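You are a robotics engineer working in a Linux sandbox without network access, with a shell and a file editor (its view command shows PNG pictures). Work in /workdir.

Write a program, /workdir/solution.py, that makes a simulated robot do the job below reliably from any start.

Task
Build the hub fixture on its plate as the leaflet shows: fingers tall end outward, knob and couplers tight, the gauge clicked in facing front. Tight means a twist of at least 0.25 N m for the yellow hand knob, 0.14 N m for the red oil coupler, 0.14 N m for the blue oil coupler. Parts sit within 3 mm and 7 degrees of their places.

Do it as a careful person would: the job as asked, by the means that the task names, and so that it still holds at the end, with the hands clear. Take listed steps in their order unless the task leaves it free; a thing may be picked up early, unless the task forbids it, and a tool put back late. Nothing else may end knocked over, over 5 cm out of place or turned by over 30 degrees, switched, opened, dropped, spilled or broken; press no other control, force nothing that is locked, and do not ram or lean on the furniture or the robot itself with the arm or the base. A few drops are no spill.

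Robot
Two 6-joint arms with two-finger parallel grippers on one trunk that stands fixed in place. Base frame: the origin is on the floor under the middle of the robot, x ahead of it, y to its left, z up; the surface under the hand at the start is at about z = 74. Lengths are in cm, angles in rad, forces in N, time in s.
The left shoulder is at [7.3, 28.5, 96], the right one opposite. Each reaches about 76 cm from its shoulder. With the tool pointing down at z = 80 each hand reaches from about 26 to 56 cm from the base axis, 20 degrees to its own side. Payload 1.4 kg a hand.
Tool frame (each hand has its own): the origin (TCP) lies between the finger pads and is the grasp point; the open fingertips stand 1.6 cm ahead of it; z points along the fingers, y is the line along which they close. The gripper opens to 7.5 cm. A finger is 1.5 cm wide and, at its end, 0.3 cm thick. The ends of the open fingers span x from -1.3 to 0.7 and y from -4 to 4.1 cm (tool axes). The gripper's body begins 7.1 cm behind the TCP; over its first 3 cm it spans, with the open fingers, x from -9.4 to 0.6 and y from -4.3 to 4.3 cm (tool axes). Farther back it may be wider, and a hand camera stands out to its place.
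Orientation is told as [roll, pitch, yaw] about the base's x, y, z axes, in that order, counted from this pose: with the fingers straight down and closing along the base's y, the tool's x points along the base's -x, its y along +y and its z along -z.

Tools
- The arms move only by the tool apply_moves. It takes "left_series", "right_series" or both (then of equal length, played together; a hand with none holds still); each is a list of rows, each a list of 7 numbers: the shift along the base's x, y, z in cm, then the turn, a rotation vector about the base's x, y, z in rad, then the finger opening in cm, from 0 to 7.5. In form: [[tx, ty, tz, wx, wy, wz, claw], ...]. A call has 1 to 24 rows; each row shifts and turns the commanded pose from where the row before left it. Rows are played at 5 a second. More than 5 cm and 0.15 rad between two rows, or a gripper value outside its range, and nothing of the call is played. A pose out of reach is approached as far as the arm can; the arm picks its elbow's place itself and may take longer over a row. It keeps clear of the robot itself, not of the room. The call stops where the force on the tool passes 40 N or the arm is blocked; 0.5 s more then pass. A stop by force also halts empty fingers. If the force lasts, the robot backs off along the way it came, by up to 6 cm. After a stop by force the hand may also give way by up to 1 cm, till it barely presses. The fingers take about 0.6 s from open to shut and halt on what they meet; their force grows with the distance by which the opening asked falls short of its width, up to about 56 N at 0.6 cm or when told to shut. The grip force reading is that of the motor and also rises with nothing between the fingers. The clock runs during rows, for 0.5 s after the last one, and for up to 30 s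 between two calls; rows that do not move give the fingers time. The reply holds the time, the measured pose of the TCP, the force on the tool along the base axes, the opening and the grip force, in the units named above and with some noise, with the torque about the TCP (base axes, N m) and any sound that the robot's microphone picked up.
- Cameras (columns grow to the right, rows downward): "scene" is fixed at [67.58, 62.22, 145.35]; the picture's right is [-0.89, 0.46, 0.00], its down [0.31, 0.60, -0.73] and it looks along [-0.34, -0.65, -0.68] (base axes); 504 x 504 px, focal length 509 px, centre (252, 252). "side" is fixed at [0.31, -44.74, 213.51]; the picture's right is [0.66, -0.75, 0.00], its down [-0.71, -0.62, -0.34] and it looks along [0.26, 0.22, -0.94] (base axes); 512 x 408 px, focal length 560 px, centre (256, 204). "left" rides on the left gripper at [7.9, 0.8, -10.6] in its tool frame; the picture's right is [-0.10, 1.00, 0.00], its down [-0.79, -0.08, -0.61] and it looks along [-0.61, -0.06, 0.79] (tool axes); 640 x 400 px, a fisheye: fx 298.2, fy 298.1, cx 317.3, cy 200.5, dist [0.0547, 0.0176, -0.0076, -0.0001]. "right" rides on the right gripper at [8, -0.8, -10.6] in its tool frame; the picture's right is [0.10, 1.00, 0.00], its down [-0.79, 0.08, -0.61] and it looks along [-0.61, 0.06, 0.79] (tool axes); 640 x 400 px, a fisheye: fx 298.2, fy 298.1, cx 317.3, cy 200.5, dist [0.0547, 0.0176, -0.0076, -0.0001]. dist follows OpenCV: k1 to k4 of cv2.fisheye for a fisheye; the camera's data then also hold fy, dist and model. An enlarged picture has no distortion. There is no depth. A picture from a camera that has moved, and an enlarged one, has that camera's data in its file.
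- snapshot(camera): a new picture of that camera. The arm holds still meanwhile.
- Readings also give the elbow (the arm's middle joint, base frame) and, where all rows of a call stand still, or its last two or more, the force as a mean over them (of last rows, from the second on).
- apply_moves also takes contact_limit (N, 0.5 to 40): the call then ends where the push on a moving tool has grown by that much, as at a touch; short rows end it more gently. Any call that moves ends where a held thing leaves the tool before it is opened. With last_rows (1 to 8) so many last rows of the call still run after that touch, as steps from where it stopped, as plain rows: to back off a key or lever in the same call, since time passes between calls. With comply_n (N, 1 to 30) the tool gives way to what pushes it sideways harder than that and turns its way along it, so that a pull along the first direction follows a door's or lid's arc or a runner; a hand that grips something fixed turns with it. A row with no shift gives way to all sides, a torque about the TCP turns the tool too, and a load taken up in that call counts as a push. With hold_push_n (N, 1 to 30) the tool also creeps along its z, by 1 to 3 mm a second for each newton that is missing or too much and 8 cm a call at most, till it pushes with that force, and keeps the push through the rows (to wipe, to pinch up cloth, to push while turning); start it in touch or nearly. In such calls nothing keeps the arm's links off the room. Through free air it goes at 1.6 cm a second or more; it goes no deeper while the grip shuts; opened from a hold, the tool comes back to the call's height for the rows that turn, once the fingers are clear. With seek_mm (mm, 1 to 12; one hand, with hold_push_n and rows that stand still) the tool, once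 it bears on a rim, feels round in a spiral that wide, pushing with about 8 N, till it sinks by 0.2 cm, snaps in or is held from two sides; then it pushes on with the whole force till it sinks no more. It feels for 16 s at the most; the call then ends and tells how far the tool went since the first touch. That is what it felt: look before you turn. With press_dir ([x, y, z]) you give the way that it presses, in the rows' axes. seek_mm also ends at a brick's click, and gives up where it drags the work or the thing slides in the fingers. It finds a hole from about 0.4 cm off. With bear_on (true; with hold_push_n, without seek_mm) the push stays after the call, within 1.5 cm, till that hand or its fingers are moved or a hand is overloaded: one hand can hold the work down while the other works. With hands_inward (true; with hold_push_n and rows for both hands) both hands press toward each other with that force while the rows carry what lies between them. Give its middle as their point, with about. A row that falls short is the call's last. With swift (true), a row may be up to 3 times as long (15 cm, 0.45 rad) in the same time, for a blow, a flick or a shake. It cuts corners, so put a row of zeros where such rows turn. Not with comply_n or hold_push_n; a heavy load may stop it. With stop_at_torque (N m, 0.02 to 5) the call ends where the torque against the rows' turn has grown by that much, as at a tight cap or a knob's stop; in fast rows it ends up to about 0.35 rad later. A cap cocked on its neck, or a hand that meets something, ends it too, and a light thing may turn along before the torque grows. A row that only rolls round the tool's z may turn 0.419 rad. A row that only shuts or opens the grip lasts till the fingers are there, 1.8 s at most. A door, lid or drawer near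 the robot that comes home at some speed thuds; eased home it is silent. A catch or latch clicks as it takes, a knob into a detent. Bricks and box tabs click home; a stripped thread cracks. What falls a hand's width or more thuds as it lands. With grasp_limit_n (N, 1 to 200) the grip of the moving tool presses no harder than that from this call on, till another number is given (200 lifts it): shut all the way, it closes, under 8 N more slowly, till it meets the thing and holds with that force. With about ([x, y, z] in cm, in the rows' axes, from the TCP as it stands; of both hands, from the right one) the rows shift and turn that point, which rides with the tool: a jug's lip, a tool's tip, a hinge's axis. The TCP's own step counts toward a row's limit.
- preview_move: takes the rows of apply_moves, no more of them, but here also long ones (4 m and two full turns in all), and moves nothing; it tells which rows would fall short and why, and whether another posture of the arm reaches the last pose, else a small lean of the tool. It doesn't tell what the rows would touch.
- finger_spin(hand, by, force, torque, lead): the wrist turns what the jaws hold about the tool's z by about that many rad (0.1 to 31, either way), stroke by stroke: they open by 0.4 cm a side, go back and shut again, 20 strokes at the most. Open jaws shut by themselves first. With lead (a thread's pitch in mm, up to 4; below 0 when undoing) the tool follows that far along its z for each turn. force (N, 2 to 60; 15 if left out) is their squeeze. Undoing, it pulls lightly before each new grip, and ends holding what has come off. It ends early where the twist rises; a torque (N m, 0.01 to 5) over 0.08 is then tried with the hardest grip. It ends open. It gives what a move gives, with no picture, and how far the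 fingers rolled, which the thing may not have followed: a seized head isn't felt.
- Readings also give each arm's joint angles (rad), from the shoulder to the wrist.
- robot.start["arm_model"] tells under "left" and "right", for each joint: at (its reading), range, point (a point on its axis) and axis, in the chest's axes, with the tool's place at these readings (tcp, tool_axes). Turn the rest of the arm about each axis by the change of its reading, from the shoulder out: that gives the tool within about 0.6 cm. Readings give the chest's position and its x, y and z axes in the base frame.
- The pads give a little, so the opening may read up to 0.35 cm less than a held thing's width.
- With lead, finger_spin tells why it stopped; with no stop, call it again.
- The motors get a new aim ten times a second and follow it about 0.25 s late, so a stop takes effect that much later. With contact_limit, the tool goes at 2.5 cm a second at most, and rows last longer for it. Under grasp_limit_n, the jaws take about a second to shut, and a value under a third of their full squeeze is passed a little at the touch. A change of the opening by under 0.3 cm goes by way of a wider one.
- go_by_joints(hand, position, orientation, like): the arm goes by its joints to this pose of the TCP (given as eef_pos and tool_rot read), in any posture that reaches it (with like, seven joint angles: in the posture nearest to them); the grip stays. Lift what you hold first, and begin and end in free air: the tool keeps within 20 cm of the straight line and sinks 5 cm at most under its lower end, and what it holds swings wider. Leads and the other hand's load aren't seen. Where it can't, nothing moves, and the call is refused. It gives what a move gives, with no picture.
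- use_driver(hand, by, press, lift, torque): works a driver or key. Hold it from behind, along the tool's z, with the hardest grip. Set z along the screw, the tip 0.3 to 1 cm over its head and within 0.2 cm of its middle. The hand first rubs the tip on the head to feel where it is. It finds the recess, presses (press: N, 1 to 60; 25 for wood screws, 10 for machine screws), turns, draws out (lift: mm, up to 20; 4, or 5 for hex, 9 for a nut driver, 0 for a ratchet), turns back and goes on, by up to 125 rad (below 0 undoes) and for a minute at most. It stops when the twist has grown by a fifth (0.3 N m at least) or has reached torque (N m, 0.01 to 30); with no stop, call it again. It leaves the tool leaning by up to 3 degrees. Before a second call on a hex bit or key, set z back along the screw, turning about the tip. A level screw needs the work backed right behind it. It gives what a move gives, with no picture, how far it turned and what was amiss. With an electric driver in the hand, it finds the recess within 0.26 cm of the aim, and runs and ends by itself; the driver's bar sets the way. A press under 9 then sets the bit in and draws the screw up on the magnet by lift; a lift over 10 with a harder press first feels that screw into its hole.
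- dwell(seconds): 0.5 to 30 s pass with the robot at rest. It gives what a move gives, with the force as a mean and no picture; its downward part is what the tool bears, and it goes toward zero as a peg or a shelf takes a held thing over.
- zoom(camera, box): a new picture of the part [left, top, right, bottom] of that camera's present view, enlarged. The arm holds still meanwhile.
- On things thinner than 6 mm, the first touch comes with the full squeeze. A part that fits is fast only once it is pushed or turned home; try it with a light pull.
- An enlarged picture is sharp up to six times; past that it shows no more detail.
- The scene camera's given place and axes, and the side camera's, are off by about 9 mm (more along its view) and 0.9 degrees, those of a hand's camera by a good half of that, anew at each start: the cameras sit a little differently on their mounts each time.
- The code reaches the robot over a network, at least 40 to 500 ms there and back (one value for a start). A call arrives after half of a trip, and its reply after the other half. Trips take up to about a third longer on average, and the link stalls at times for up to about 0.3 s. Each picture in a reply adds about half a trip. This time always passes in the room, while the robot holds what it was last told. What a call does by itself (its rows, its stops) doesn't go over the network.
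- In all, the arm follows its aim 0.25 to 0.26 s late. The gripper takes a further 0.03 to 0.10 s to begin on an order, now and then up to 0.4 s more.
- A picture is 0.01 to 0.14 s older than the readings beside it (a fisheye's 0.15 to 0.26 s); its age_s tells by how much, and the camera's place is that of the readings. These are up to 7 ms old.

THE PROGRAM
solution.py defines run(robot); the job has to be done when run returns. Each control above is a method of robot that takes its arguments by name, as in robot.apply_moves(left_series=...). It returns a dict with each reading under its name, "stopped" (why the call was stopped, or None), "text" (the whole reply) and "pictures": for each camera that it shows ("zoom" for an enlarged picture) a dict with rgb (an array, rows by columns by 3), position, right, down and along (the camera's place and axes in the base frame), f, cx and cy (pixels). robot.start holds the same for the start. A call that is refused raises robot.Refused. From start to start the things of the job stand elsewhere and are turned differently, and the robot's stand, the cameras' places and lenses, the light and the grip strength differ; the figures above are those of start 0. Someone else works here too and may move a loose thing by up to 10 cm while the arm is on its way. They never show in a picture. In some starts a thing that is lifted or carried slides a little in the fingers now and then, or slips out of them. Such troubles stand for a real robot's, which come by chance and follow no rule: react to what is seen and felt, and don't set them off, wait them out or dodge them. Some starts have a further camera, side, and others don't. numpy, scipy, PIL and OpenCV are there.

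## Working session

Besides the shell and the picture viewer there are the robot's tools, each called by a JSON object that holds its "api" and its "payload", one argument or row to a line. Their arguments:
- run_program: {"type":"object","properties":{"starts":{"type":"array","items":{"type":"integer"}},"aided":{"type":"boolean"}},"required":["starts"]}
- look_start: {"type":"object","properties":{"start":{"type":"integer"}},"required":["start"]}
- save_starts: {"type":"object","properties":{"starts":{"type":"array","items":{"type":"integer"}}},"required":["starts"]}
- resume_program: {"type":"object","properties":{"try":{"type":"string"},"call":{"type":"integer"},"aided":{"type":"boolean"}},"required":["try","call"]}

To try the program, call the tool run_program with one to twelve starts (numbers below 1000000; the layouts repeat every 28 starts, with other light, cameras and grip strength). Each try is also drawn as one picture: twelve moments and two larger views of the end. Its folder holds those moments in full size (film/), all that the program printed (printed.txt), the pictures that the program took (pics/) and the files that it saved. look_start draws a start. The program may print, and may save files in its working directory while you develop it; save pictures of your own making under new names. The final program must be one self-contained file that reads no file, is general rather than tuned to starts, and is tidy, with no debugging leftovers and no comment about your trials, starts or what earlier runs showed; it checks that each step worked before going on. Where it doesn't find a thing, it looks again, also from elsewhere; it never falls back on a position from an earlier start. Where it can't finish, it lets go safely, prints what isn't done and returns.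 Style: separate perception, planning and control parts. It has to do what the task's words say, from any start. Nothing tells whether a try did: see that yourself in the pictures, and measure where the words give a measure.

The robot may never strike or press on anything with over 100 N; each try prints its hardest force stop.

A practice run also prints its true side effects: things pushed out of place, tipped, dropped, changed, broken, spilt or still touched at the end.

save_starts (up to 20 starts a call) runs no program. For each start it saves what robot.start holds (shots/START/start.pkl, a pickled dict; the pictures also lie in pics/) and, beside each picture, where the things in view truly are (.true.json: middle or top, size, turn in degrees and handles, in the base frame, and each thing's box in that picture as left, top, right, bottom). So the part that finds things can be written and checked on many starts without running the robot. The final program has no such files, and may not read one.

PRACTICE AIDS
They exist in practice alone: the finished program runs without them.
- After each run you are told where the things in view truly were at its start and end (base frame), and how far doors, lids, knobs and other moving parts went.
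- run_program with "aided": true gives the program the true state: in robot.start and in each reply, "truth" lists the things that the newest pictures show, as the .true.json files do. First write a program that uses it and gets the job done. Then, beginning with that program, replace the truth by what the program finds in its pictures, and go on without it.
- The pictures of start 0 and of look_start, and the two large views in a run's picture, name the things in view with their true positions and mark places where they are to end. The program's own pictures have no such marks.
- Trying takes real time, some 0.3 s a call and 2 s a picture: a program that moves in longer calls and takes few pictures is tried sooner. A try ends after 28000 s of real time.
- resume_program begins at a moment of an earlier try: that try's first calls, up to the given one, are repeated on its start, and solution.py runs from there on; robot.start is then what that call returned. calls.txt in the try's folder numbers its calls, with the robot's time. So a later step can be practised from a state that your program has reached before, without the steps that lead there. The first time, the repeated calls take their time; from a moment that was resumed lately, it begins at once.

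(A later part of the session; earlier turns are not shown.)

```bash
cd /workdir; cat src/f_finding.py
```

```text
# =============================================================================
# Perception: finding the plate and the parts
# =============================================================================

def table_hues(view, earlier):
    """The table's colour in this camera, if the picture shows enough of it."""
    hues = view.hues[:, ::3, ::3]
    teal = (hues[0] > 0.18) & (np.abs(hues[1]) < 0.3) & (hues[2] > 3.8)
    return np.median(hues[:, teal], axis=1) if teal.mean() > 0.2 else earlier


def find_plate(view):
    """Fit the plate where a grey patch of its size lies amid the table's colour; gives the best fit."""
    step, best = 0.5, Fit(None)
    grid = np.stack(np.meshgrid(np.arange(10, 90, step), np.arange(-60, 50, step), indexing="ij"), axis=-1)
    pixels = view.project(np.dstack([grid, np.full(grid.shape[:2], TABLE_Z + PLATE_THICKNESS)]))
    paint = np.where(view.cover([], 3), 0, view.paint("steel") - view.paint("table"))
    plan = view.sample(paint.astype(np.float32), pixels) * view.inside(pixels)
    inner, outer = (cv2.boxFilter(plan, -1, (round(width / step), round(depth / step)), normalize=False)
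                    for depth, width in ((17, 26), (24, 33)))
    scores = 2 * inner - outer
    middle = grid[np.unravel_index(scores.argmax(), scores.shape)]
    for yaw in (0, -0.1, 0.1):
        guess = upright(*middle, TABLE_Z + PLATE_THICKNESS, yaw) @ pose((0, 4, 0))
        fit = fit_shape(view, PLATE, slide_shape(view, PLATE, guess, 2.5)[0], [2, 2, 2, 0.06, 0.06, 0.1],
                        (16, 12, 8, 4, 3))
        best = max(best, fit, key=lambda fit: fit.support)
    return best


def measure_mount(view, tool):
    """Learn from the gripper's fingers in the picture how the camera sits on the hand."""
    view.screens, linkage = [], view.linkage
    fit = fit_shape(view, finger_outline(view.gap), tool, [0.6] * 3 + [0.008] * 3, (40, 24, 16, 8, 4, 3))
    note(view, "mount", [(finger_outline(view.gap), fit.frame)], fit.support)  #D
    if fit.support > 0.6:
        mount = inverse(fit.frame) @ view.frame
        slopes = np.stack([twist_of(mount @ twist(-step) @ inverse(mount)) for step in 1e-4 * np.eye(6)], 1) / 1e-4
        linkage.mount_seen = twist_of(inverse(linkage.told_mount) @ mount)
        linkage.mount_information = 0.3 * slopes.T @ fit.information @ slopes


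def stiffness_in(frame, spreads):
    """A prior for a twist in this frame, from spreads along and about the axes that the frame is given in."""
    axes = np.kron(np.eye(2), frame[:3, :3])
    return axes.T @ np.diag(np.array(spreads) ** -2.0) @ axes


def level_stiffness(frame, shift, height, lean, yaw):
    return stiffness_in(frame, [shift, shift, height, lean, lean, yaw])


def reaches_for(view, point, distance):
    """How far in pixels to look for edges, round by round, when a shape may be off by the distance."""
    return [reach for reach in (48, 24, 12, 6) if reach < distance * view.scale_at(point)] + [4, 3]


def shown_share(view, kind, frame, others):
    """How much of a part's upper half neither the hand nor the other things hide."""
    points = carry(inverse(view.frame) @ frame, kind.skin[kind.skin[:, 2] >= kind.middle[2]])
    return np.mean(view.inside(view.pixels(points)) & ~view.screened(points, others, 0.0))


def fit_held(view, kind, held, ray, others=()):
    """Fit a part between the pads.

    It may sit farther along the ray on which it was seen, have slid down, or have swung about the line of closing.
    """
    tool, best, most = view.linkage.tool(view.joints), None, -np.inf
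    stiffness = stiffness_in(held, [1, 1, 1, 0.006, 0.025, 0.01])
    doubts = np.vstack([0.06 * np.eye(3), 0.1 * (tool @ held)[2, :3], 0.35 * ray @ held[:3, :3]])
    stiffness[:3, :3] = np.linalg.inv(doubts.T @ doubts)
    starts = [(0, deep) for deep in (0, 0.35, -0.35, 0.7)] + [(slide, 0) for slide in (0.2, -0.2, 0.4, -0.4, 0.65, 0.9)]
    for swing in (0, -0.15, 0.15, -0.3, 0.3, -0.5, 0.5, -0.7, 0.7):
        for slide, deep in starts:
            prior = shifted(tool @ turned(held, about_y(swing), TIP), -slide * UP)
            fit = fit_shape(view, kind.shape, shifted(prior, deep * tool[:3, :3] @ ray), stiffness, others=others, prior=prior)
            worth = fit.support - 0.12 * abs(slide) - 0.1 * abs(deep) - 0.15 * bool(swing)
            if worth > most:
                best, most = fit, worth
        if most > 0.6:
            break
    return best


def fit_resting(view, kind, frame, level, others):
    """Fit a part that is near this pose and rests on a level, which settles how far it is from the camera."""
    ray = unit(frame[:3, 3] - view.frame[:3, 3])
    prior = shifted(frame, (level - carry(frame, kind.skin)[:, 2].min()) * ray / min(ray[2], -0.2))
    fits = [fit_shape(view, kind.shape, shifted(prior, shift * unit(ray * (1, 1, 0))),
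                      level_stiffness(prior, 0.3, 0.02, 0.01, 0.015), (6, 4, 3), others, prior)
            for shift in (0, -0.25, 0.25, -0.5, 0.5)]
    return max(fits, key=lambda fit: fit.support - 0.1 * np.linalg.norm((fit.frame - prior)[:3, 3]))


def fit_cocked(view, kind, seat, others):
    """Fit a part that has not sunk squarely into its seat."""
    best = Fit(seat)
    for about, degrees in itertools.product((about_y, about_x), (8, -8, 16, -16, 24, -24)):
        guess = seat @ pose(0.5 * UP, about(degrees * DEG)) @ pose(-0.5 * UP)
        guess = shifted(guess, (seat[2, 3] - carry(guess, kind.skin)[:, 2].min()) * UP)
        fit = fit_shape(view, kind.shape, guess, level_stiffness(guess, 0.12, 0.2, 0.05, 0.03),
                        reaches_for(view, seat[:3, 3], 0.45), others)
        best = max(best, fit, key=lambda fit: fit.support * (fit.count > 20))
    return best


def lookalikes(scene, colour, skip=()):
    """The known things that may show this colour."""
    vivid = colour in ("yellow", "red", "blue", "pink")
    return [(thing.shape, thing.frame) for thing in scene.things(skip) if not vivid or thing is scene.fixed.get("leaflet")
            or thing.kind and colour in (thing.kind.colour, {GAUGE: "yellow", FINGER: "pink"}.get(thing.kind))]


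def unexplained(view, scene, colour, skip=()):
    """The paint of a colour, undecided where the hand or a known thing that may have this colour is."""
    margin = round(max(3, 0.35 * view.scale_at(view.on_level(view.centre, TABLE_Z))))
    return np.where(view.cover(lookalikes(scene, colour, skip), margin), np.float32(0.5), view.paint(colour))


Match = collections.namedtuple("Match", "score support kind frame seen")
NO_MATCH = Match(0.0, 0.0, None, None, None)
SURE = 0.56


def by_score(match):
    return match.score


def credible(match):
    """Whether a match will do for a part that is expected there."""
    return match.score > SURE - 0.06 or match.support > 0.6


def match_part(view, scene, kind, guesses, radius, paint, skip=(), give=0.08):
    """Fit the best few of the guessed resting poses, and judge them by edges and colour from 0 to 1.

    The camera is never quite as high as it is read, so the part may be seen over or under its rest by about give.
    """
    others = scene.screens(view, guesses[0][:3, 3], skip, kind.radius + radius)
    slid = sorted((slide_shape(view, kind.shape, guess, radius, others, True, paint, kind.coloured(guess))
                   for guess in guesses), key=lambda entry: -entry[1])
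    best, reaches = NO_MATCH, reaches_for(view, guesses[0][:3, 3], 0.45)
    telling = (paint != 0.5).astype(np.float32)
    for guess, _ in slid[:4]:
        spin = 0.001 if kind.period == ROUND and abs(guess[2, 2]) > 0.99 else 0.15
        fit = fit_shape(view, kind.shape, guess, level_stiffness(guess, 0.3 + give, give, 0.003, spin), reaches, others)
        shown = min(1.0, fit.count / (0.3 * len(kind.shape.points)))
        (inside, around), decided = (filling(view, image, kind.coloured(fit.frame))[:, 0] for image in (paint, telling))
        score = shown * (fit.support + inside - around) / (1 + max(0.2, decided.mean()))
        rest = shifted(fit.frame, (guess - fit.frame)[2, 3] * UP)
        best = max(best, Match(score, shown * fit.support, kind, rest, fit.frame), key=by_score)
    spin = turn_by_holes(view, best.seen) if best.kind is BODY else None
    return best if spin is None else best._replace(frame=best.frame @ spin, seen=best.seen @ spin)


def rematch(view, scene, part):
    """Match a known part near where it was."""
    paint = unexplained(view, scene, part.kind.colour, [part])
    return match_part(view, scene, part.kind, [part.frame], 1.3, paint, [part], 0.25)


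def match_anew(view, scene, part, match):
    """This match of a known part, or a clearly better one that finds it turned or fallen."""
    if match.score > 0.78:
        return match
    other = identify(view, scene, view.project(part.middle), [part.kind], [part])
    log("  other", match.score, other.score, lean_of(other.frame) / DEG if other.kind else 0)  #D
    return other if other.score > match.score + (0.02 if rests_alike(other, part) else 0.08) else match


def rests_alike(match, part):
    return match.kind is not None and match.frame[2, :3] @ part.frame[2, :3] > 0.95


def hole_at(view, frame, hole):
    """How much darker a spot of the body's top is than what is round it, and the radius of the dark patch."""
    radii, angles = np.arange(0.025, 0.9, 0.05), np.arange(24) * 15 * DEG
    rings = np.dstack([hole + radii[:, None, None] * np.c_[np.cos(angles), np.sin(angles)], np.full((18, 24), DISC_HEIGHT)])
    points, eye = carry(inverse(view.frame) @ frame, rings), carry(inverse(frame), view.frame[:3, 3])
    pixels = view.pixels(points)
    if (not view.inside(pixels).all() or view.screened(points[-1]).any()
            or BODY.shape.hides(eye, rings[-1] + 0.15 * UP, 0.1).any()):
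        return None
    reds = view.sample(view.tone, pixels)[..., 0]
    around, core = np.median(reds[-2:]), np.median(reds[4:8])
    return around - core, 0.4 + 0.05 * (reds[8:15] < (around + core) / 2).mean(axis=1).sum()


def turn_by_holes(view, frame):
    """The body's pockets look alike after each eighth of a turn; its wide dowel holes and its pin holes tell which."""
    def evidence(candidate):
        holes = zip((1, 1, -1, -1), (hole_at(view, candidate, hole) for hole in DOWEL_HOLES + PIN_HOLES))
        return sum(0.3 + sign * (hole[1] - 0.54) if hole[0] > 0.12 else -0.3 for sign, hole in holes if hole)

    spins = [upright(0, 0, 0, eighths * 45 * DEG) for eighths in (0, 1, -1, 2)]
    log("holes", [round(float(evidence(frame @ spin)), 3) for spin in spins])  #D
    return max(spins, key=lambda spin: evidence(frame @ spin) + 0.04 * (spin is spins[0]))


def rests_at(view, scene, pixel, kind, standing):
    """The resting poses of a kind whose middle shows at the pixel."""
    if standing and kind.name in RACK_SEATS:
        seat = scene.rack_seat(kind.name)
        if np.linalg.norm(view.on_level(pixel, carry(seat, kind.middle)[2]) - carry(seat, kind.middle)) < 2.5:
            return [seat]
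    level = scene.level_at(view, pixel)
    return [shifted(rest, (*view.on_level(pixel, level + carry(rest, kind.middle)[2])[:2], level))
            for rest in kind.rests(standing)]


def seeds(view, scene, colour, free, reach):
    """The innermost pixel and the area in cm2 of each patch of a colour in the free part of the picture."""
    paint = (view.paint(colour) > 0.7) & free
    _, labels, stats, _ = cv2.connectedComponentsWithStats(paint.astype(np.uint8))
    depth = cv2.distanceTransform(np.pad(paint, 1).astype(np.uint8), cv2.DIST_L2, 3)[1:-1, 1:-1]
    for index in np.flatnonzero(stats[1:, cv2.CC_STAT_AREA] >= 12) + 1:
        left, top, width, height, area = stats[index]
        window = np.s_[top:top + height, left:left + width]
        inner = np.where(labels[window] == index, depth[window], 0)
        rows, columns = np.nonzero(inner >= 0.8 * inner.max())
        pixel = np.array([left + columns[len(rows) // 2], top + rows[len(rows) // 2]], float)
        point = view.on_level(pixel, TABLE_Z + 2)
        if (inner.max() > 1.5 and view.inside(pixel, 6) and scene.on_table(point, 0.3)
                and np.linalg.norm(point - view.frame[:3, 3]) < reach):
            yield pixel, area / view.scale_at(point) ** 2


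def identify(view, scene, pixel, kinds, skip=()):
    """The kind and the resting pose that explain the patch at this pixel best."""
    paint, best = unexplained(view, scene, kinds[0].colour, skip), NO_MATCH
    for standing, kind in itertools.product((True, False), kinds):
        if standing or best.score < 0.78:
            rests = rests_at(view, scene, pixel, kind, standing)
            match = match_part(view, scene, kind, rests, 0.6 * kind.radius + 1.0, paint, skip)
            best = max(best, match._replace(score=match.score - 0.05 * (not standing)), key=by_score)
    return best


def strange_patches(view, scene, kinds, reach):
    """Patches within reach of the camera that nothing known explains, each with the kinds that it may be of."""
    for colour in ("yellow", "red", "blue", "mauve", "black", "steel"):
        telltale = "pink" if colour == "mauve" else colour
        if any(kind.colour == colour for kind in kinds):
            free = ~view.cover(lookalikes(scene, telltale), 4)
            for pixel, area in sorted(seeds(view, scene, telltale, free, reach), key=lambda seed: -seed[1]):
                if not view.cover(lookalikes(scene, telltale), 3)[int(pixel[1]), int(pixel[0])]:
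                    yield pixel, [kind for kind in kinds if kind.colour == colour
                                  and 0.25 * kind.radius ** 2 < area < 5 * kind.radius * max(kind.radius, kind.height)]


def find_leaflet(views, scene):
    """The leaflet's pose, from where behind the plate no view shows bare table."""
    step = 0.5
    grid = np.stack(np.meshgrid(np.arange(0, 50, step), np.arange(-60, 60, step), indexing="ij"), axis=-1)
    points = carry(scene.plate, np.dstack([grid, np.full(grid.shape[:2], -PLATE_THICKNESS)]))
    bare = np.zeros(grid.shape[:2], np.float32)
    for view in views:
        pixels = view.project(points)
        near = view.inside(pixels) & (np.linalg.norm(points - view.frame[:3, 3], axis=2) < 60)
        bare += near * view.sample(view.paint("table"), pixels)
        view.forget()
    bare, best = np.minimum(bare / 2, 1), (-np.inf, None)
    rim = np.array([(0, y, -1, 0) for y in range(-20, 21)]
                   + [(x, 20.5 * sign, 0, sign) for x in range(1, 14) for sign in (1, -1)])
    spots = grid[16:60, 60:180].reshape(-1, 2)
    for yaw in np.arange(-24, 25, 2) * DEG:
        inner, outer = ((spots[:, None] + (rim[:, :2] + side * rim[:, 2:]) @ about_z(yaw)[:2, :2].T - grid[0, 0]) / step
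                        for side in (-0.8, 0.8))
        scores = (View.sample(bare, outer[..., ::-1]) - View.sample(bare, inner[..., ::-1])).mean(axis=1)
        best = max(best, (scores.max(), upright(*spots[scores.argmax()], -PLATE_THICKNESS, yaw)),
                   key=lambda entry: entry[0])
    log("leaflet", best[0], best[1][:2, 3], yaw_of(best[1]) / DEG)  #D
    return scene.plate @ best[1] if best[0] > 0.4 else None
```

```bash
cd /workdir; cat src/e_scene.py src/g_planning.py src/i_arm.py
```

```text
# =============================================================================
# The scene as far as it is known
# =============================================================================

class Thing:
    """A shape at its place in the room.

    A part also has a kind and a history: whether it has just been confirmed from above, the grips that have failed
    on it, the tool poses that did not get round it, and the spots where it was put down.
    """

    def __init__(self, shape, frame, kind=None):
        self.shape, self.kind, self.fitted, self.confirmed = shape, kind, False, False
        self.failed, self.blocked, self.landings = [], [], []
        self.move(frame)

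    def distrust(self, grip, tool):
        """What it costs to try again something like that which has failed."""
        return (0.8 * sum(np.abs(failed - grip.tool).max() < 0.3 for failed in self.failed)
                + 1.0 * sum(abs(blocked[:3, 1] @ tool[:3, 1]) > 0.85 and np.linalg.norm((blocked - tool)[:3, 3]) < 4
                            for blocked in self.blocked))

    def move(self, frame):
        corners = carry(frame, self.shape.corners)
        self.frame, self.back, self.low, self.high = frame, inverse(frame), corners.min(axis=0), corners.max(axis=0)

    @property
    def middle(self):
        return (self.low + self.high) / 2


class Scene:
    def __init__(self):
        self.fixed, self.parts = {"stand": Thing(STAND, np.eye(4))}, []

    @property
    def plate(self):
        return self.fixed["plate"].frame

    def set_plate(self, frame):
        """Put the plate at this pose, and the things around it where they belong on the bench."""
        self.fixed["plate"] = Thing(PLATE, frame)
        for name, (shape, x, y) in BENCH_PLAN.items():
            self.fixed[name] = Thing(shape, frame @ pose((x, y, -PLATE_THICKNESS)))

    def things(self, skip=()):
        return [thing for thing in [*self.fixed.values(), *self.parts] if thing not in skip]

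    def assembly(self, frame):
        """The plate and the fitted parts as one shape in this frame, and the things that do not belong to it."""
        shape, members = Shape(1.0), [self.fixed["plate"]] + [part for part in self.parts if part.fitted]
        for member in members:
            shape.add(member.shape, inverse(frame) @ member.frame)
        return shape, self.outlines(members + [self.fixed["stand"]])

    def grown(self, last):
        """The fixed things, and the fixture as it will be when the last part of this kind is due."""
        scene, kinds = Scene(), list(SEATS)
        scene.fixed = self.fixed
        scene.parts = [Thing(kind.shape, seat) for kind in kinds[:kinds.index(last) + 1]
                       for seat in self.plate @ SEATS[kind]][:-1]
        return scene

    def open_seats(self, kind):
        taken = [part.frame[:3, 3] for part in self.parts if part.kind is kind and part.fitted]
        return [seat for seat in self.plate @ SEATS[kind]
                if all(np.linalg.norm(seat[:3, 3] - place) > 1 for place in taken)]

    def level_at(self, view, pixel):
        """The height of the flat surface on which a part rests that shows at this pixel."""
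        others = [part for part in self.parts if part.kind is not BODY or not part.fitted]
        others += [self.fixed["stand"], self.fixed["leaflet"]]
        for level in TABLE_Z + np.array([PLATE_THICKNESS + MANIFOLD_HEIGHT, PLATE_THICKNESS + DISC_HEIGHT, RACK_HEIGHT, 1.5]):
            below = view.on_level(pixel, level + 0.7) - 0.8 * UP
            if self.room(below[None], np.zeros(1), others) < 0:
                return level
        return TABLE_Z

    def spitted(self, frame):
        """How far a part in this pose must rise to come well off the stud; zero if it is not on it."""
        x, y, z = carry(inverse(self.plate), frame[:3, 3])
        return STUD_HEIGHT + 1.5 - z if math.hypot(x, y) < 1.5 else 0.0

    def rack_seat(self, name):
        return self.fixed["rack"].frame @ pose((0, RACK_SEATS[name], RACK_HEIGHT))

    def loose(self, kind):
        return [part for part in self.parts if part.kind is kind and not part.fitted]

    def room(self, points, wanted, skip=(), enough=2.0):
        """The least distance from the points to anything, less what each wants; at most enough."""
        columns, things = np.ascontiguousarray(points.T), self.things(skip)
        low, high = (columns - wanted).min(axis=1), (columns + wanted).max(axis=1)
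        room = min(enough, low[2] - TABLE_Z)
        lows, highs = np.array([thing.low for thing in things]), np.array([thing.high for thing in things])
        for thing in itertools.compress(things, np.maximum(lows - high, low - highs).max(axis=1) < room):
            near = outside_box(columns, thing.low, thing.high) < wanted + room
            if near.any():
                room = thing.shape.room(thing.back[:3, :3] @ columns[:, near] + thing.back[:3, 3:], wanted[near], room)
        return room

    def outlines(self, skip=()):
        return [(thing.shape, thing.frame) for thing in self.things(skip)]

    def on_table(self, points, margin):
        local = carry(inverse(self.plate), points)[..., :2]
        return ((local > TABLE_SPAN[0] + margin) & (local < TABLE_SPAN[1] - margin)).all(axis=-1)

    def screens(self, view, point, skip=(), width=3.0):
        """The things that may stand between a camera and what lies within width of a point."""
        eye = view.frame[:3, 3]
        line = np.linspace(point, eye, 25)
        return [(thing.shape, thing.frame) for thing in self.things([*skip, self.fixed["stand"]])
                if np.maximum(thing.low - line, line - thing.high).max(axis=1).min() < width]

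    def has_place_for(self, kind, frame):
        core = carry(frame, kind.balance + 0.6 * (kind.skin - kind.balance))
        return self.room(core, np.zeros(len(core))) > 0

    def admit(self, part):
        """Take in a part unless something else is in its place."""
        if self.has_place_for(part.kind, part.frame):
            self.parts.append(part)

    def hidden(self, eye, points, skip=(), margin=0.1):
        hidden = np.zeros(len(points), bool)
        for thing in self.things(skip):
            hidden |= thing.shape.hides(carry(thing.back, eye), carry(thing.back, points), margin)
        return hidden


# =============================================================================
# Planning: postures, routes and viewpoints
# =============================================================================

CAMERA_TILT = 37.6 * DEG
SELF_MARGIN = 0.6
PARKED = np.array([-0.35, -0.25, 1.6, 1.5, 1.57, 0.0])


def tool_pose(position, yaw, tilt=0.0):
    """Fingers down, their back toward yaw, their tips swung that way by tilt."""
    return pose(position, about_z(yaw) @ about_y(-tilt) @ TOOL_DOWN)


def posture_room(scene, linkage, joints, gap, load=None, skip=(), enough=2.0):
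    """The room that is left around the arm, the hand and its load (points in the tool frame).

    The robot also keeps a margin to its own stand, and goes by its readings for that.
    """
    tool = linkage.tool(joints)
    points, wanted = hand_skin(round(gap * 2 + 0.49) / 2)
    room = scene.room((tool[:3, :3] @ points.T + tool[:3, 3:]).T, wanted, skip, enough)
    if tool[0, 3] < STAND_EDGE + 18:
        told = linkage.told_pose(joints)
        room = STAND.room(told[:3, :3] @ points.T + told[:3, 3:], np.full(len(points), SELF_MARGIN), room)
    if load is not None:
        room = scene.room(carry(tool, load), np.zeros(len(load)), skip, room)
    limbs = linkage.limbs(joints)
    return scene.room(limbs, np.full(len(limbs), 5.0), skip, room)


def joint_line(start, end, step=0.1):
    return list(np.linspace(start, end, 1 + max(1, math.ceil(np.abs(end - start).max() / step)))[1:])


def plan_route(scene, linkage, start, goal, gap, load=None, skip=()):
    """A joint path that rises as far as it must to keep clear of everything; else the one with most room."""
    def raised(joints, height):
        tool = linkage.tool(joints)
        inward = unit((linkage.shoulder - tool[:3, 3]) * (1, 1, 0))
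        for share in (0, 0.2, 0.4, 0.7):
            higher = linkage.joints(shifted(tool, height * (UP + share * inward)))
            if joint_margin(higher) > 0:
                return higher
        return np.clip(joints - (0, height / 50, 0, 0, 0, 0), JOINT_LOW, JOINT_HIGH)

    def room(joints):
        return posture_room(scene, linkage, joints, gap, load, skip, 2.5)

    wanted, best = min(2.5, room(start), room(goal)) - 0.2, (-np.inf, None)
    for height in (0, 4, 8, 13, 19):
        corners = [start, raised(start, height), raised(goal, height), goal] if height else [start, goal]
        path = sum((joint_line(*leg) for leg in zip(corners, corners[1:])), [])
        least = min(room(joints) for before, after in zip([start] + path, path)
                    for joints in ((before + after) / 2, after))
        if least >= wanted:
            return path
        best = max(best, (least, path), key=lambda entry: entry[0])
    return best[1]


def plan_view(scene, linkage, target, distance, elevation, swing, gap=OPEN, skip=()):
    """Joints for a clear look at the target: as nearly as may be from this elevation and this far off the arm's heading."""
    heading = math.atan2(*(target - linkage.shoulder)[1::-1])
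    choices = itertools.product(np.arange(-12, 13) * 15 * DEG, np.arange(35, 106, 10) * DEG, (1.0, 1.25, 0.85))
    for turn_by, rise, scale in sorted(choices, key=lambda choice: abs(choice[0] - swing)
                                       + 2.5 * abs(choice[1] - elevation) + 2 * abs(choice[2] - 1)):
        azimuth = heading + turn_by
        eye = target + scale * distance * about_z(azimuth) @ (-math.cos(rise), 0, math.sin(rise))
        tool = tool_pose((0, 0, 0), azimuth, math.pi / 2 - rise - CAMERA_TILT + 20 * DEG)
        tool = shifted(tool, eye - carry(tool, linkage.mount[:3, 3]))
        joints = linkage.joints(tool)
        if (joint_margin(joints) > 0.08 and tool[2, 3] > TABLE_Z + 10
                and np.linalg.norm((tool[:3, 3] - linkage.shoulder)[:2]) > 20
                and not scene.hidden(eye, target[None], skip)[0]
                and posture_room(scene, linkage, joints, gap, enough=2.5) >= 2.5):
            return joints
    return None


# =============================================================================
# Control: one arm with its gripper and camera
# =============================================================================

RUN_UP = np.array([0.012, 0, 0, 0, 0.012, 0.012])
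TIP = np.array([0.0, 0.0, 1.2])
DETAIL = 38.0
FRICTION_LAG = np.array([0.005, 0.013, 0.007, 0.006, 0.006, 0.005])


class Trouble(Exception):
    """A step that cannot be done as planned."""


class Stopped(Trouble):
    """The robot has cut a call short."""


class Hopeless(Trouble):
    """A step for which no way is known at all."""


def told_tool(reply, side):
    rotation = Rotation.from_euler("xyz", reply[side + "_tool_rot"]).as_matrix() @ TOOL_DOWN
    return pose(reply[side + "_eef_pos"], rotation)


class Arm:
    """Moves an arm along joint paths, leading each joint by the lag that its friction causes."""

    def __init__(self, robot, side):
        self.robot, self.side = robot, side
        self.lens = View(robot.start["pictures"][side])
        self.linkage = Linkage(side, inverse(told_tool(robot.start, side)) @ self.lens.given)
        self._read(robot.start)
        self.opening, self.table_hues = OPEN, table_hues(self.lens, np.float32((0.42, 0.04, 4.9)))
        self.point, self.lift, self.sag, self.sounds = TIP, 0.0, np.zeros(6), 0
        self.resume()

    def _read(self, reply):
        self.reply = reply
        self.joints = self.linkage.told_joints(told_tool(reply, self.side))
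        self.gap = reply[self.side + "_finger_gap"]

    @property
    def tool(self):
        return self.linkage.tool(self.joints)

    @property
    def torque(self):
        """The torque on the tool about the upright, in N m."""
        return self.reply[self.side + "_wrist_torque"][2]

    def resume(self):
        """Go on from where the arm stands, as the robot does after it has cut a call short."""
        self.command, self.heading = self.joints.copy(), np.zeros(6)

    def _rows(self, start, end):
        """The fewest even steps between two joint commands that rows can take."""
        for count in itertools.count(1):
            aims = np.linspace(start, end, count + 1)
            tools = [self.linkage.told_pose(aim) for aim in aims]
            steps = np.array([np.r_[(after - before)[:3, 3], turn_vector(after[:3, :3] @ before[:3, :3].T)]
                              for before, after in zip(tools, tools[1:])])
            if (np.linalg.norm(steps.reshape(-1, 2, 3), axis=2) < (4.9, 0.148)).all():
                return [step + [float(self.opening)] for step in steps.tolist()], list(aims[1:])

    def play(self, commands, **options):
        """Send joint commands as rows."""
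        pieces = [self._rows(start, end) for start, end in zip([self.command] + list(commands), commands)]
        rows, aims = (sum(lists, []) for lists in zip(*pieces))
        for first in range(0, len(rows), 24):
            self._read(self.robot.apply_moves(**{self.side + "_series": rows[first:first + 24]}, **options))
            self.command = aims[min(first + 24, len(rows)) - 1]
            self.sounds += bool(self.reply.get("heard"))
            if self.reply["stopped"]:
                self.resume()
                raise Stopped(self.reply["stopped"])

    def follow(self, path, free=True, **options):
        """Go through the joint readings of the path; in free air the sag is learnt on the way."""
        if min(map(joint_margin, path)) < min(-0.03, joint_margin(self.joints) - 0.03):
            raise Trouble(f"a pose is out of the {self.side} arm's reach")
        commands, last = [], self.joints
        for joints in path:
            self.heading = np.where(np.abs(joints - last) > 0.001, np.sign(joints - last), self.heading)
            lead = self.linkage.give(joints, self.point, self.lift * UP) if self.lift else 0
            commands.append(np.clip(joints + self.sag + lead + FRICTION_LAG * self.heading,
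                                    JOINT_LOW - (0, 0, 0.1, 0, 0, 0), JOINT_HIGH))
            last = joints
        self.play(commands + commands[-1:], **options)
        if free and np.abs(last - self.joints).max() > 0.06:
            log("  resume", last - self.joints)  #D
            self.command, self.heading = self.joints + self.sag, np.zeros(6)
        elif free:
            sag = self.sag + 0.6 * (last - self.joints)
            self.sag = np.clip(sag, -0.04, 0.04)
            self.command = self.command + self.sag - sag

    def glide(self, *tools, step=2.0, **options):
        """Go through poses of the tool in straight lines."""
        path = []
        for start, end in zip((self.tool, *tools), tools):
            shift, swing = np.linalg.norm(twist_of(inverse(start) @ end).reshape(2, 3), axis=1)
            count = max(1, math.ceil(max(shift / step, swing / 0.1)))
            path += [self.linkage.joints(blend(start, end, (index + 1) / count)) for index in range(count)]
        self.follow(path, **options)

    def descend(self, tool, high, low=0.0, step=0.45, free=True, way=UP):
        """Come down in a straight line from high above a pose to low above it.

        The joints that stand still on the way down are first run up to their places from one side.
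        """
        def above(height):
            return self.linkage.joints(shifted(tool, height * way))

        lift = max(0.0, min(0.7, tool[2, 3] + high - self.tool[2, 3]))
        path = [self.linkage.joints(shifted(self.tool, lift * way))]
        path += [above(high) - share * RUN_UP for share in (1, 0.5, 0)]
        path += [above(height) for height in np.linspace(high, low, 1 + math.ceil((high - low) / step))[1:]]
        self.follow(path, free=free)

    def rise(self, height):
        """Go straight up, as far as the arm's reach lets it."""
        path = [self.linkage.joints(shifted(self.tool, up * UP)) for up in np.linspace(0, height, 1 + math.ceil(height))[1:]]
        least = min(0.0, joint_margin(self.joints) - 0.02)
        path = list(itertools.takewhile(lambda joints: joint_margin(joints) > least, path))
        if path:
            self.follow(path)

    def grip(self, opening, force=200):
        self.opening = float(np.clip(opening, 0, OPEN))
        self.play([self.command] * 3, grasp_limit_n=force)

    def _shoot(self, point, width):
        if point is None:
            return View(self.robot.snapshot(camera=self.side)["pictures"][self.side])
        whole = self.lens
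        whole.frame = self.linkage.camera(self.joints)
        size = np.array([whole.width, whole.height])
        half = 0.5 * width * whole.focal[0] / np.linalg.norm(point - whole.frame[:3, 3])
        half = int(np.clip(half, 40, size.min() / 2))
        centre = np.clip(whole.project(point), half, size - half).astype(int)
        box = [*(centre - half).tolist(), *(centre + half).tolist()]
        return View(self.robot.zoom(camera=self.side, box=box)["pictures"]["zoom"])

    def look(self, point=None, width=10.0):
        """A picture of the hand's camera, enlarged to about this width around the point if one is given.

        A picture is older than its readings, so it is taken again if they show that the arm had not come to rest.
        """
        for _ in range(4):
            view, before = self._shoot(point, width), self.tool
            self.joints = self.linkage.told_joints(view.given @ inverse(self.linkage.told_mount))
            if np.linalg.norm((self.tool - before)[:3, 3]) < 0.07:
                break
            log("  moving", (self.tool - before)[:3, 3])  #D
        self.table_hues = table_hues(view, self.table_hues)
        view.linkage, view.joints, view.gap, view.table_hues = self.linkage, self.joints, self.gap, self.table_hues
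        view.locate()
        if point is not None and view.scale_at(point) > DETAIL:
            view.shrink(DETAIL / view.scale_at(point))
        return view
```

```bash
cd /workdir; cat src/k_job.py src/l_handling.py
```

```text
# =============================================================================
# The job
# =============================================================================

BENCH_SPOTS = [(-2, 20), (12, 8), (10, 33), (-4, 40), (-18, 30), (-16, 8),
               (-16, -14), (-3, -25), (12, -17), (12, -38), (-3, -44), (-18, -38)]


class Workshop:
    """Both arms and the scene: moving about, looking and calibrating."""

    def __init__(self, robot):
        self.arms = [Arm(robot, "right"), Arm(robot, "left")]
        self.scene, self.sightings, self.views, self.busy = Scene(), [], [], None

    def travel(self, arm, goal, load=None, skip=()):
        """Take an arm through free air, with the other one out of the way."""
        if self.busy not in (None, arm):
            self.park(self.busy)
        self.busy = arm
        for _ in range(3):
            gap = max(arm.gap, arm.opening)
            arm.follow(plan_route(self.scene, arm.linkage, arm.joints, goal, gap, load, skip))
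            if np.abs(arm.joints - goal).max() < 0.06:
                return
        raise Trouble(f"the {arm.side} arm does not get where it should")

    def park(self, arm):
        self.busy = None
        self.travel(arm, PARKED)
        self.busy = None

    def note_plate(self, view, fit):
        if fit.support > 0.55 and fit.count > 200:
            self.sightings.append(Sighting(view.linkage, view.joints, inverse(view.frame) @ fit.frame, fit.information))
            plate = self.scene.plate if "plate" in self.scene.fixed else upright(
                *fit.frame[:2, 3], TABLE_Z + PLATE_THICKNESS, yaw_of(fit.frame))
            self.scene.set_plate(calibrate([arm.linkage for arm in self.arms], self.sightings, plate, 2))
            return True
        return False

    def sight_plate(self, arm):
        view = arm.look()
        self.views.append(view)
        fit = Fit(None)
        if "plate" in self.scene.fixed:
            fit = fit_shape(view, PLATE, self.scene.plate, [1] * 3 + [0.03] * 3, (16, 8, 4, 3))
        if fit.support < 0.7:
            fit = max(fit, find_plate(view), key=lambda fit: fit.support * fit.count)
        view.forget()
        note(view, "plate", [(PLATE, fit.frame)], fit.support, fit.count)  #D
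        return self.note_plate(view, fit)

    def first_sight(self, arm):
        """Look round from high above the table until the plate shows, and measure the camera's mount."""
        linkage, seen = arm.linkage, False
        for attempt, (y, x) in enumerate(itertools.product((-8, -22, 8), (40, 33, 47))):
            if "plate" in self.scene.fixed:
                joints = plan_view(self.scene, linkage, carry(self.scene.plate, (0, -4, 0.5)), 36, 60 * DEG,
                                   0.2 * attempt * (-1) ** attempt)
            else:
                joints = linkage.joints(tool_pose((x, y, 99), 0.3 * linkage.mirror, 0.25))
            if joints is not None and joint_margin(joints) > 0:
                self.travel(arm, joints)
                if not linkage.mount_information.any():
                    measure_mount(arm.look(carry(arm.tool, (0, 0, -0.5)), 14), arm.tool)
                seen = self.sight_plate(arm) or seen
                if seen and linkage.mount_information.any():
                    return
        raise Trouble(f"the {arm.side} camera does not find the plate")

    def set_up(self, arm):
        """Calibrate an arm by views of the plate from all round."""
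        self.first_sight(arm)
        for distance, elevation, swing in ((32, 65, 0), (27, 75, 50), (30, 80, 105), (26, 50, 30), (25, 80, 0),
                                           (26, 50, -30), (27, 75, -50), (30, 80, -105)):
            joints = plan_view(self.scene, arm.linkage, carry(self.scene.plate, (0, -4, 0.5)),
                               distance, elevation * DEG, swing * DEG)
            if joints is not None:
                self.travel(arm, joints)
                self.sight_plate(arm)

    def missing(self):
        return [kind for kind, count in COUNTS.items() if sum(part.kind is kind for part in self.scene.parts) < count]

    def scan(self, arm, reach=40):
        """Zoom in on whatever this camera shows that is not known yet, and take in the parts among it."""
        scene, view, fallen = self.scene, arm.look(), []
        for pixel, kinds in strange_patches(view, scene, self.missing(), reach):
            kinds = [kind for kind in kinds if kind in self.missing()]
            point = view.on_level(pixel, scene.level_at(view, pixel) + 1.5)
            if not kinds:
                continue
            close = arm.look(point, max(9, 3.6 * max(kind.radius for kind in kinds)))
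            match = identify(close, scene, close.project(point), kinds)
            note(close, "scan", [(match.kind.shape, match.seen)] if match.kind else [], match.kind and match.kind.name, match.score)  #D
            if match.score > SURE and stands(match.frame):
                scene.admit(Thing(match.kind.shape, match.frame, match.kind))
            elif match.score > SURE - 0.06:
                fallen.append(match)
        for match in sorted(fallen, key=by_score, reverse=True):
            if match.kind in self.missing() and scene.has_place_for(match.kind, match.frame):
                self.inspect(arm, match)

    def go_above(self, arm, point, skip=()):
        """Take the arm's camera close above a point, if it can get there."""
        joints = plan_view(self.scene, arm.linkage, point, 22, 75 * DEG, 0.0, skip=[self.scene.fixed["plate"], *skip])
        if joints is not None:
            self.travel(arm, joints)

    def inspect(self, arm, match):
        """Take in what seems to be a fallen part if a look from close above bears it out."""
        kind, point = match.kind, carry(match.frame, match.kind.middle)
        self.go_above(arm, point)
        view = arm.look(point, max(12, 3.6 * kind.radius))
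        match = identify(view, self.scene, view.project(point), [kind])
        note(view, "inspect", [(kind.shape, match.seen)], kind.name, match.score, match.support)  #D
        if match.score > SURE:
            self.scene.admit(Thing(kind.shape, match.frame, kind))

    def sweep(self, spots, swing=0.0, elevation=85 * DEG):
        """Look down at spots of the bench, given in the plate's axes, while parts are missing."""
        for x, y in spots:
            target = carry(self.scene.plate, (x, y, 0.5))
            for arm in sorted(self.arms, key=lambda arm: np.linalg.norm(target - arm.linkage.shoulder)
                              - 8 * (arm is self.busy)) if self.missing() else ():
                heading = math.atan2(*(target - arm.linkage.shoulder)[1::-1])
                joints = plan_view(self.scene, arm.linkage, target, 30, elevation, swing - heading,
                                   skip=self.scene.things([self.scene.fixed["stand"]]))
                if joints is not None:
                    self.travel(arm, joints)
                    self.scan(arm)
                    break

    def survey(self):
        right, left = self.arms
        scene = self.scene
        self.park(left)
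        self.set_up(right)
        self.set_up(left)
        for view in self.views:
            view.locate()
        leaflet = find_leaflet(self.views, scene)
        if leaflet is not None:
            scene.fixed["leaflet"] = Thing(LEAFLET, leaflet)
        self.views = []
        for kind in (RED_COUPLER, BLUE_COUPLER, GAUGE):
            scene.parts.append(Thing(kind.shape, scene.rack_seat(kind.name), kind))
        self.search()

    def search(self, near=None):
        """Look for the parts that are missing: first round a point, then all over the bench, from side after side."""
        if near is not None:
            x, y = carry(inverse(self.scene.plate), near)[:2]
            self.sweep([(x, y), (x - 7, y + 9), (x + 7, y + 9), (x + 7, y - 9), (x - 7, y - 9)])
        for swing, elevation in ((0, 85), (50, 70), (-50, 70)):
            self.sweep(BENCH_SPOTS, swing * DEG, elevation * DEG)
        log("missing", [kind.name for kind in self.missing()])  #D


class Load:
    """A part in a hand.

    Known in the tool frame are its pose as last seen (held) and as it was taken, and the ray on which it was found.
    Its place in the fixture is known as planned (goal) and as last seen (seat).
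    """

    def __init__(self, part, hold, held, ray):
        self.part, self.kind, self.arm, self.planned = part, part.kind, hold.arm, hold.grip
        self.width, self.held, self.taken, self.ray = part.kind.widths[hold.grip.across], held, held, ray
        self.goal, self.seat = None, None

    @property
    def grip(self):
        return self.planned._replace(tool=inverse(self.held))

    @property
    def frame(self):
        return self.arm.tool @ self.held

    def tool_for(self, frame, height=0.0):
        return shifted(frame, height * UP) @ inverse(self.held)

    @property
    def offset(self):
        return (self.frame - self.seat)[:3, 3]

    @property
    def height(self):
        return self.offset[2]

    @property
    def gripped(self):
        return -0.45 < self.arm.gap - self.width < 0.2


class Handler(Workshop):
    """Taking parts up and putting them down."""

    def __init__(self, robot):
        super().__init__(robot)
        self.load, self.last_seen = None, None

    def forget(self, part):
        self.last_seen = part.middle
        self.scene.parts.remove(part)

    def confirm(self, arm, part):
        """Settle from close above where and how a loose part rests; one that is gone is forgotten."""
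        self.go_above(arm, part.middle, [part])
        view = arm.look(part.middle, max(12, 3.6 * part.kind.radius))
        match = match_anew(view, self.scene, part, rematch(view, self.scene, part))
        note(view, "confirm", [(part.kind.shape, match.seen)], match.score, match.support)  #D
        if not credible(match):
            self.forget(part)
            raise Trouble(f"the {part.kind.name} is not where it was")
        log("confirm", part.kind.name, match.score, twist_of(inverse(part.frame) @ match.frame))  #D
        part.move(match.frame)
        part.confirmed = True

    def refind(self, arm, part):
        """Look closely at a loose part and take over where it and its neighbours are now; gives its pose as seen."""
        scene, kind = self.scene, part.kind
        view = arm.look(part.middle, max(13, 2.8 * kind.radius))
        match = rematch(view, scene, part)
        match = match if part.confirmed else match_anew(view, scene, part, match)
        note(view, "refind", [(kind.shape, match.seen)], match.score, match.support)  #D
        if not (credible(match) and rests_alike(match, part)):
            hidden = shown_share(view, kind, part.frame, scene.screens(view, part.middle, [part])) < 0.6
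            return part.frame if part.confirmed and (hidden or match.score > 0.3) else None
        log("refind", kind.name, match.score, (match.seen - part.frame)[:3, 3], yaw_of(inverse(part.frame) @ match.frame))  #D
        part.move(match.frame)
        for other in scene.parts:
            if (other is not part and not other.fitted and view.inside(view.project(other.middle), 20)
                    and np.linalg.norm(other.middle - part.middle) < 4 + kind.radius):
                beside = rematch(view, scene, other)
                log("  neighbour", other.kind.name, beside.score, beside.kind and (beside.frame - other.frame)[:3, 3])  #D
                other.move(beside.frame if beside.score > SURE + 0.1 else other.frame)
        return match.seen

    def take(self, hold):
        """Pick a part up. Gives False, with the hand still empty, if the part's place calls for a new plan."""
        arm, site, tool = hold.arm, hold.site, hold.frame @ hold.grip.tool
        part, kind, squared, way = site.part, site.kind, inverse(site.frame) @ hold.frame, site.way(tool)
        arm.opening = hold.opening
        self.travel(arm, arm.linkage.joints(shifted(tool, site.rise * way)))
        seen = self.refind(arm, part)
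        tool = part.frame @ squared @ hold.grip.tool
        shift, swing = np.linalg.norm(twist_of(inverse(site.frame) @ part.frame).reshape(2, 3), axis=1)
        if seen is None or shift > 1.3 and not part.confirmed:
            part.blocked += [tool] if part.confirmed else []
            self.confirm(arm, part)
            return False
        part.confirmed = False
        if (shift > 1.3 or swing > 0.15 or joint_margin(arm.linkage.joints(tool)) < 0.02
                or site.room(arm.linkage, tool, hold.opening) < -site.leeway - 0.05):
            return False
        tool = seen @ squared @ hold.grip.tool
        ray = unit(carry(seen, kind.middle) - arm.linkage.camera(arm.joints)[:3, 3])
        self.reach_round(arm, part, tool, way)
        arm.grip(0, kind.force)
        log("gripped", kind.name, arm.gap, arm.reply[arm.side + "_finger_force"])  #D
        held = inverse(arm.tool) @ seen @ squared
        held[1, 3] = inverse(hold.grip.tool)[1, 3]
        load = Load(part, hold, held, ray @ arm.tool[:3, :3])
        if not load.gripped:
            arm.grip(hold.opening, kind.force)
            part.blocked.append(tool)
            raise Trouble(f"the {kind.name} is not between the pads")
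        self.load, arm.point, arm.lift = load, carry(held, kind.middle), kind.weight
        arm.glide(shifted(arm.tool, 1.5 * way), shifted(arm.tool, site.rise * way), step=1.5)
        self.sight_load()
        return True

    @staticmethod
    def reach_round(arm, part, tool, way):
        """Lower the open fingers round a part."""
        clear = max(1.0, part.high[2] + 0.5 - carry(tool, PAD)[:, 2].min())
        arm.glide(shifted(tool, clear * way))
        arm.descend(tool, clear, step=0.6, way=way)
        for tries_left in (3, 2, 1, 0):
            miss = carry(arm.tool, TIP) - carry(tool, TIP)
            log("  at grasp", miss, turn_vector(arm.tool[:3, :3] @ tool[:3, :3].T) / DEG)  #D
            if not (tries_left and 0.2 < np.abs(miss).max() < 1.0):
                break
            arm.follow([arm.linkage.joints(tool)])
        if np.linalg.norm(miss[:2]) > 0.38 or not -0.35 < miss[2] < 0.45:
            part.blocked.append(tool)
            raise Trouble(f"the fingers do not get round the {part.kind.name}")

    def sight_load(self, view=None):
        """See how the load sits in the hand."""
        load = self.load
        view = view or load.arm.look(carry(load.frame, load.kind.middle), max(8, 2.8 * load.kind.radius))
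        tool = view.linkage.tool(view.joints)
        fit = fit_held(view, load.kind, load.taken, load.ray, self.scene.screens(view, carry(tool, TIP), [load.part]))
        unscreened = len(seen_edges(view, load.kind.shape, inverse(view.frame) @ fit.frame)[0])
        note(view, "held", [(load.kind.shape, fit.frame)], fit.support, fit.count)  #D
        log("held", fit.support, fit.count, unscreened, (fit.frame - tool @ load.taken)[:3, 3], turn_vector((inverse(tool) @ fit.frame)[:3, :3] @ load.taken[:3, :3].T) / DEG, load.arm.gap)  #D
        in_sight = fit.count >= max(25, 0.55 * unscreened)
        if in_sight and fit.support > 0.45:
            load.held = inverse(tool) @ fit.frame
            if np.linalg.norm((load.held - load.taken)[:3, 3]) > 0.15:
                load.taken = load.held
        load.part.move(tool @ load.held)
        if not load.gripped or in_sight and fit.support < 0.3:
            raise Trouble(f"the {load.kind.name} is not in the hand as it should be")

    def bring(self, frame, height):
        """Carry the load to this height above a pose."""
        load, linkage = self.load, self.load.arm.linkage
        if (min(joint_margin(linkage.joints(load.tool_for(frame, rise))) for rise in (0, height)) < 0
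                or posture_room(self.scene, linkage, linkage.joints(load.tool_for(frame)), load.width,
                                skip=[load.part], enough=0) < -0.3):
            raise Trouble(f"the {load.kind.name} cannot be put there as it is held")
        self.travel(load.arm, linkage.joints(load.tool_for(frame, height + 1.2)),
                    carry(load.held, load.kind.skin), [load.part])
        load.arm.descend(load.tool_for(frame, height), 1.2)
        load.part.move(load.frame)

    def release(self, opening, rise):
        """Stop pushing, let go and rise clear."""
        load, arm = self.load, self.load.arm
        arm.lift = 0.0
        arm.follow([arm.joints], free=False)
        load.part.move(load.frame)
        arm.grip(opening, load.kind.force)
        self.load = None
        arm.rise(rise)

    def set_down(self, hold):
        """Let the load settle on the table from this pose."""
        load, frame = self.load, hold.frame
        self.bring(frame, 1.5)
        self.sight_load()
        load.arm.descend(load.tool_for(frame), 1.5, -0.5, free=False)
        log("set down", (load.frame - frame)[:3, 3], load.arm.reply[load.arm.side + "_ft_force"])  #D
        self.release(hold.opening, HOVER)
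        load.part.move(load.kind.settled(load.part.frame, TABLE_Z))
        load.part.landings.append(load.part.middle)

    def put_aside(self):
        """Put the load on a free spot of the table, as upright as can be."""
        load, best = self.load, None
        for site in landings(self.scene, load.part, load.arm, load.grip.across):
            best = site.hold(load.arm, load.grip, best.cost if best else np.inf) or best
        if not best:
            raise Trouble(f"there is no place to put the {load.kind.name} down")
        self.set_down(best)

    def abandon(self):
        """Give up a load that is gone or hangs in an unknown way: let go of what is left low over the table."""
        load, arm = self.load, self.load.arm
        self.load, arm.lift = None, 0.0
        load.part.move(load.frame)
        self.forget(load.part)
        if arm.gap > 0.4:
            for spot in handy_spots(self.scene, load.part, [arm], arm.tool[:3, 3], 1):
                heading = math.atan2(*(spot - arm.linkage.shoulder)[1::-1])
                low = pad_on(spot + 0.6 * load.kind.height * UP, heading, 15 * DEG)
                self.last_seen = spot
                self.travel(arm, arm.linkage.joints(shifted(low, HOVER * UP)))
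                arm.glide(low, step=1.0, free=False)
        arm.grip(min(OPEN, load.width + 1.0))

    def recover(self):
        """After trouble: get the hand clear, put down what it still holds, and look for what has gone astray."""
        load = self.load
        if load:
            try:
                load.arm.lift = load.kind.weight
                load.arm.grip(0, load.kind.force)
                if load.gripped:
                    load.arm.rise(self.clearance(load))
                    self.sight_load()
                    self.put_aside()
            except Trouble as trouble:
                log("!! while putting aside:", trouble)  #D
            if self.load:
                self.abandon()
        if self.busy:
            self.busy.rise(max(2.0, TABLE_Z + 14 - self.busy.tool[2, 3]))
        near, self.last_seen = self.last_seen, None
        if near is not None:
            self.search(near)

    def clearance(self, load):
        """How far the load must rise to come free of the fixture."""
        return max(2.5, self.scene.spitted(load.frame))
```

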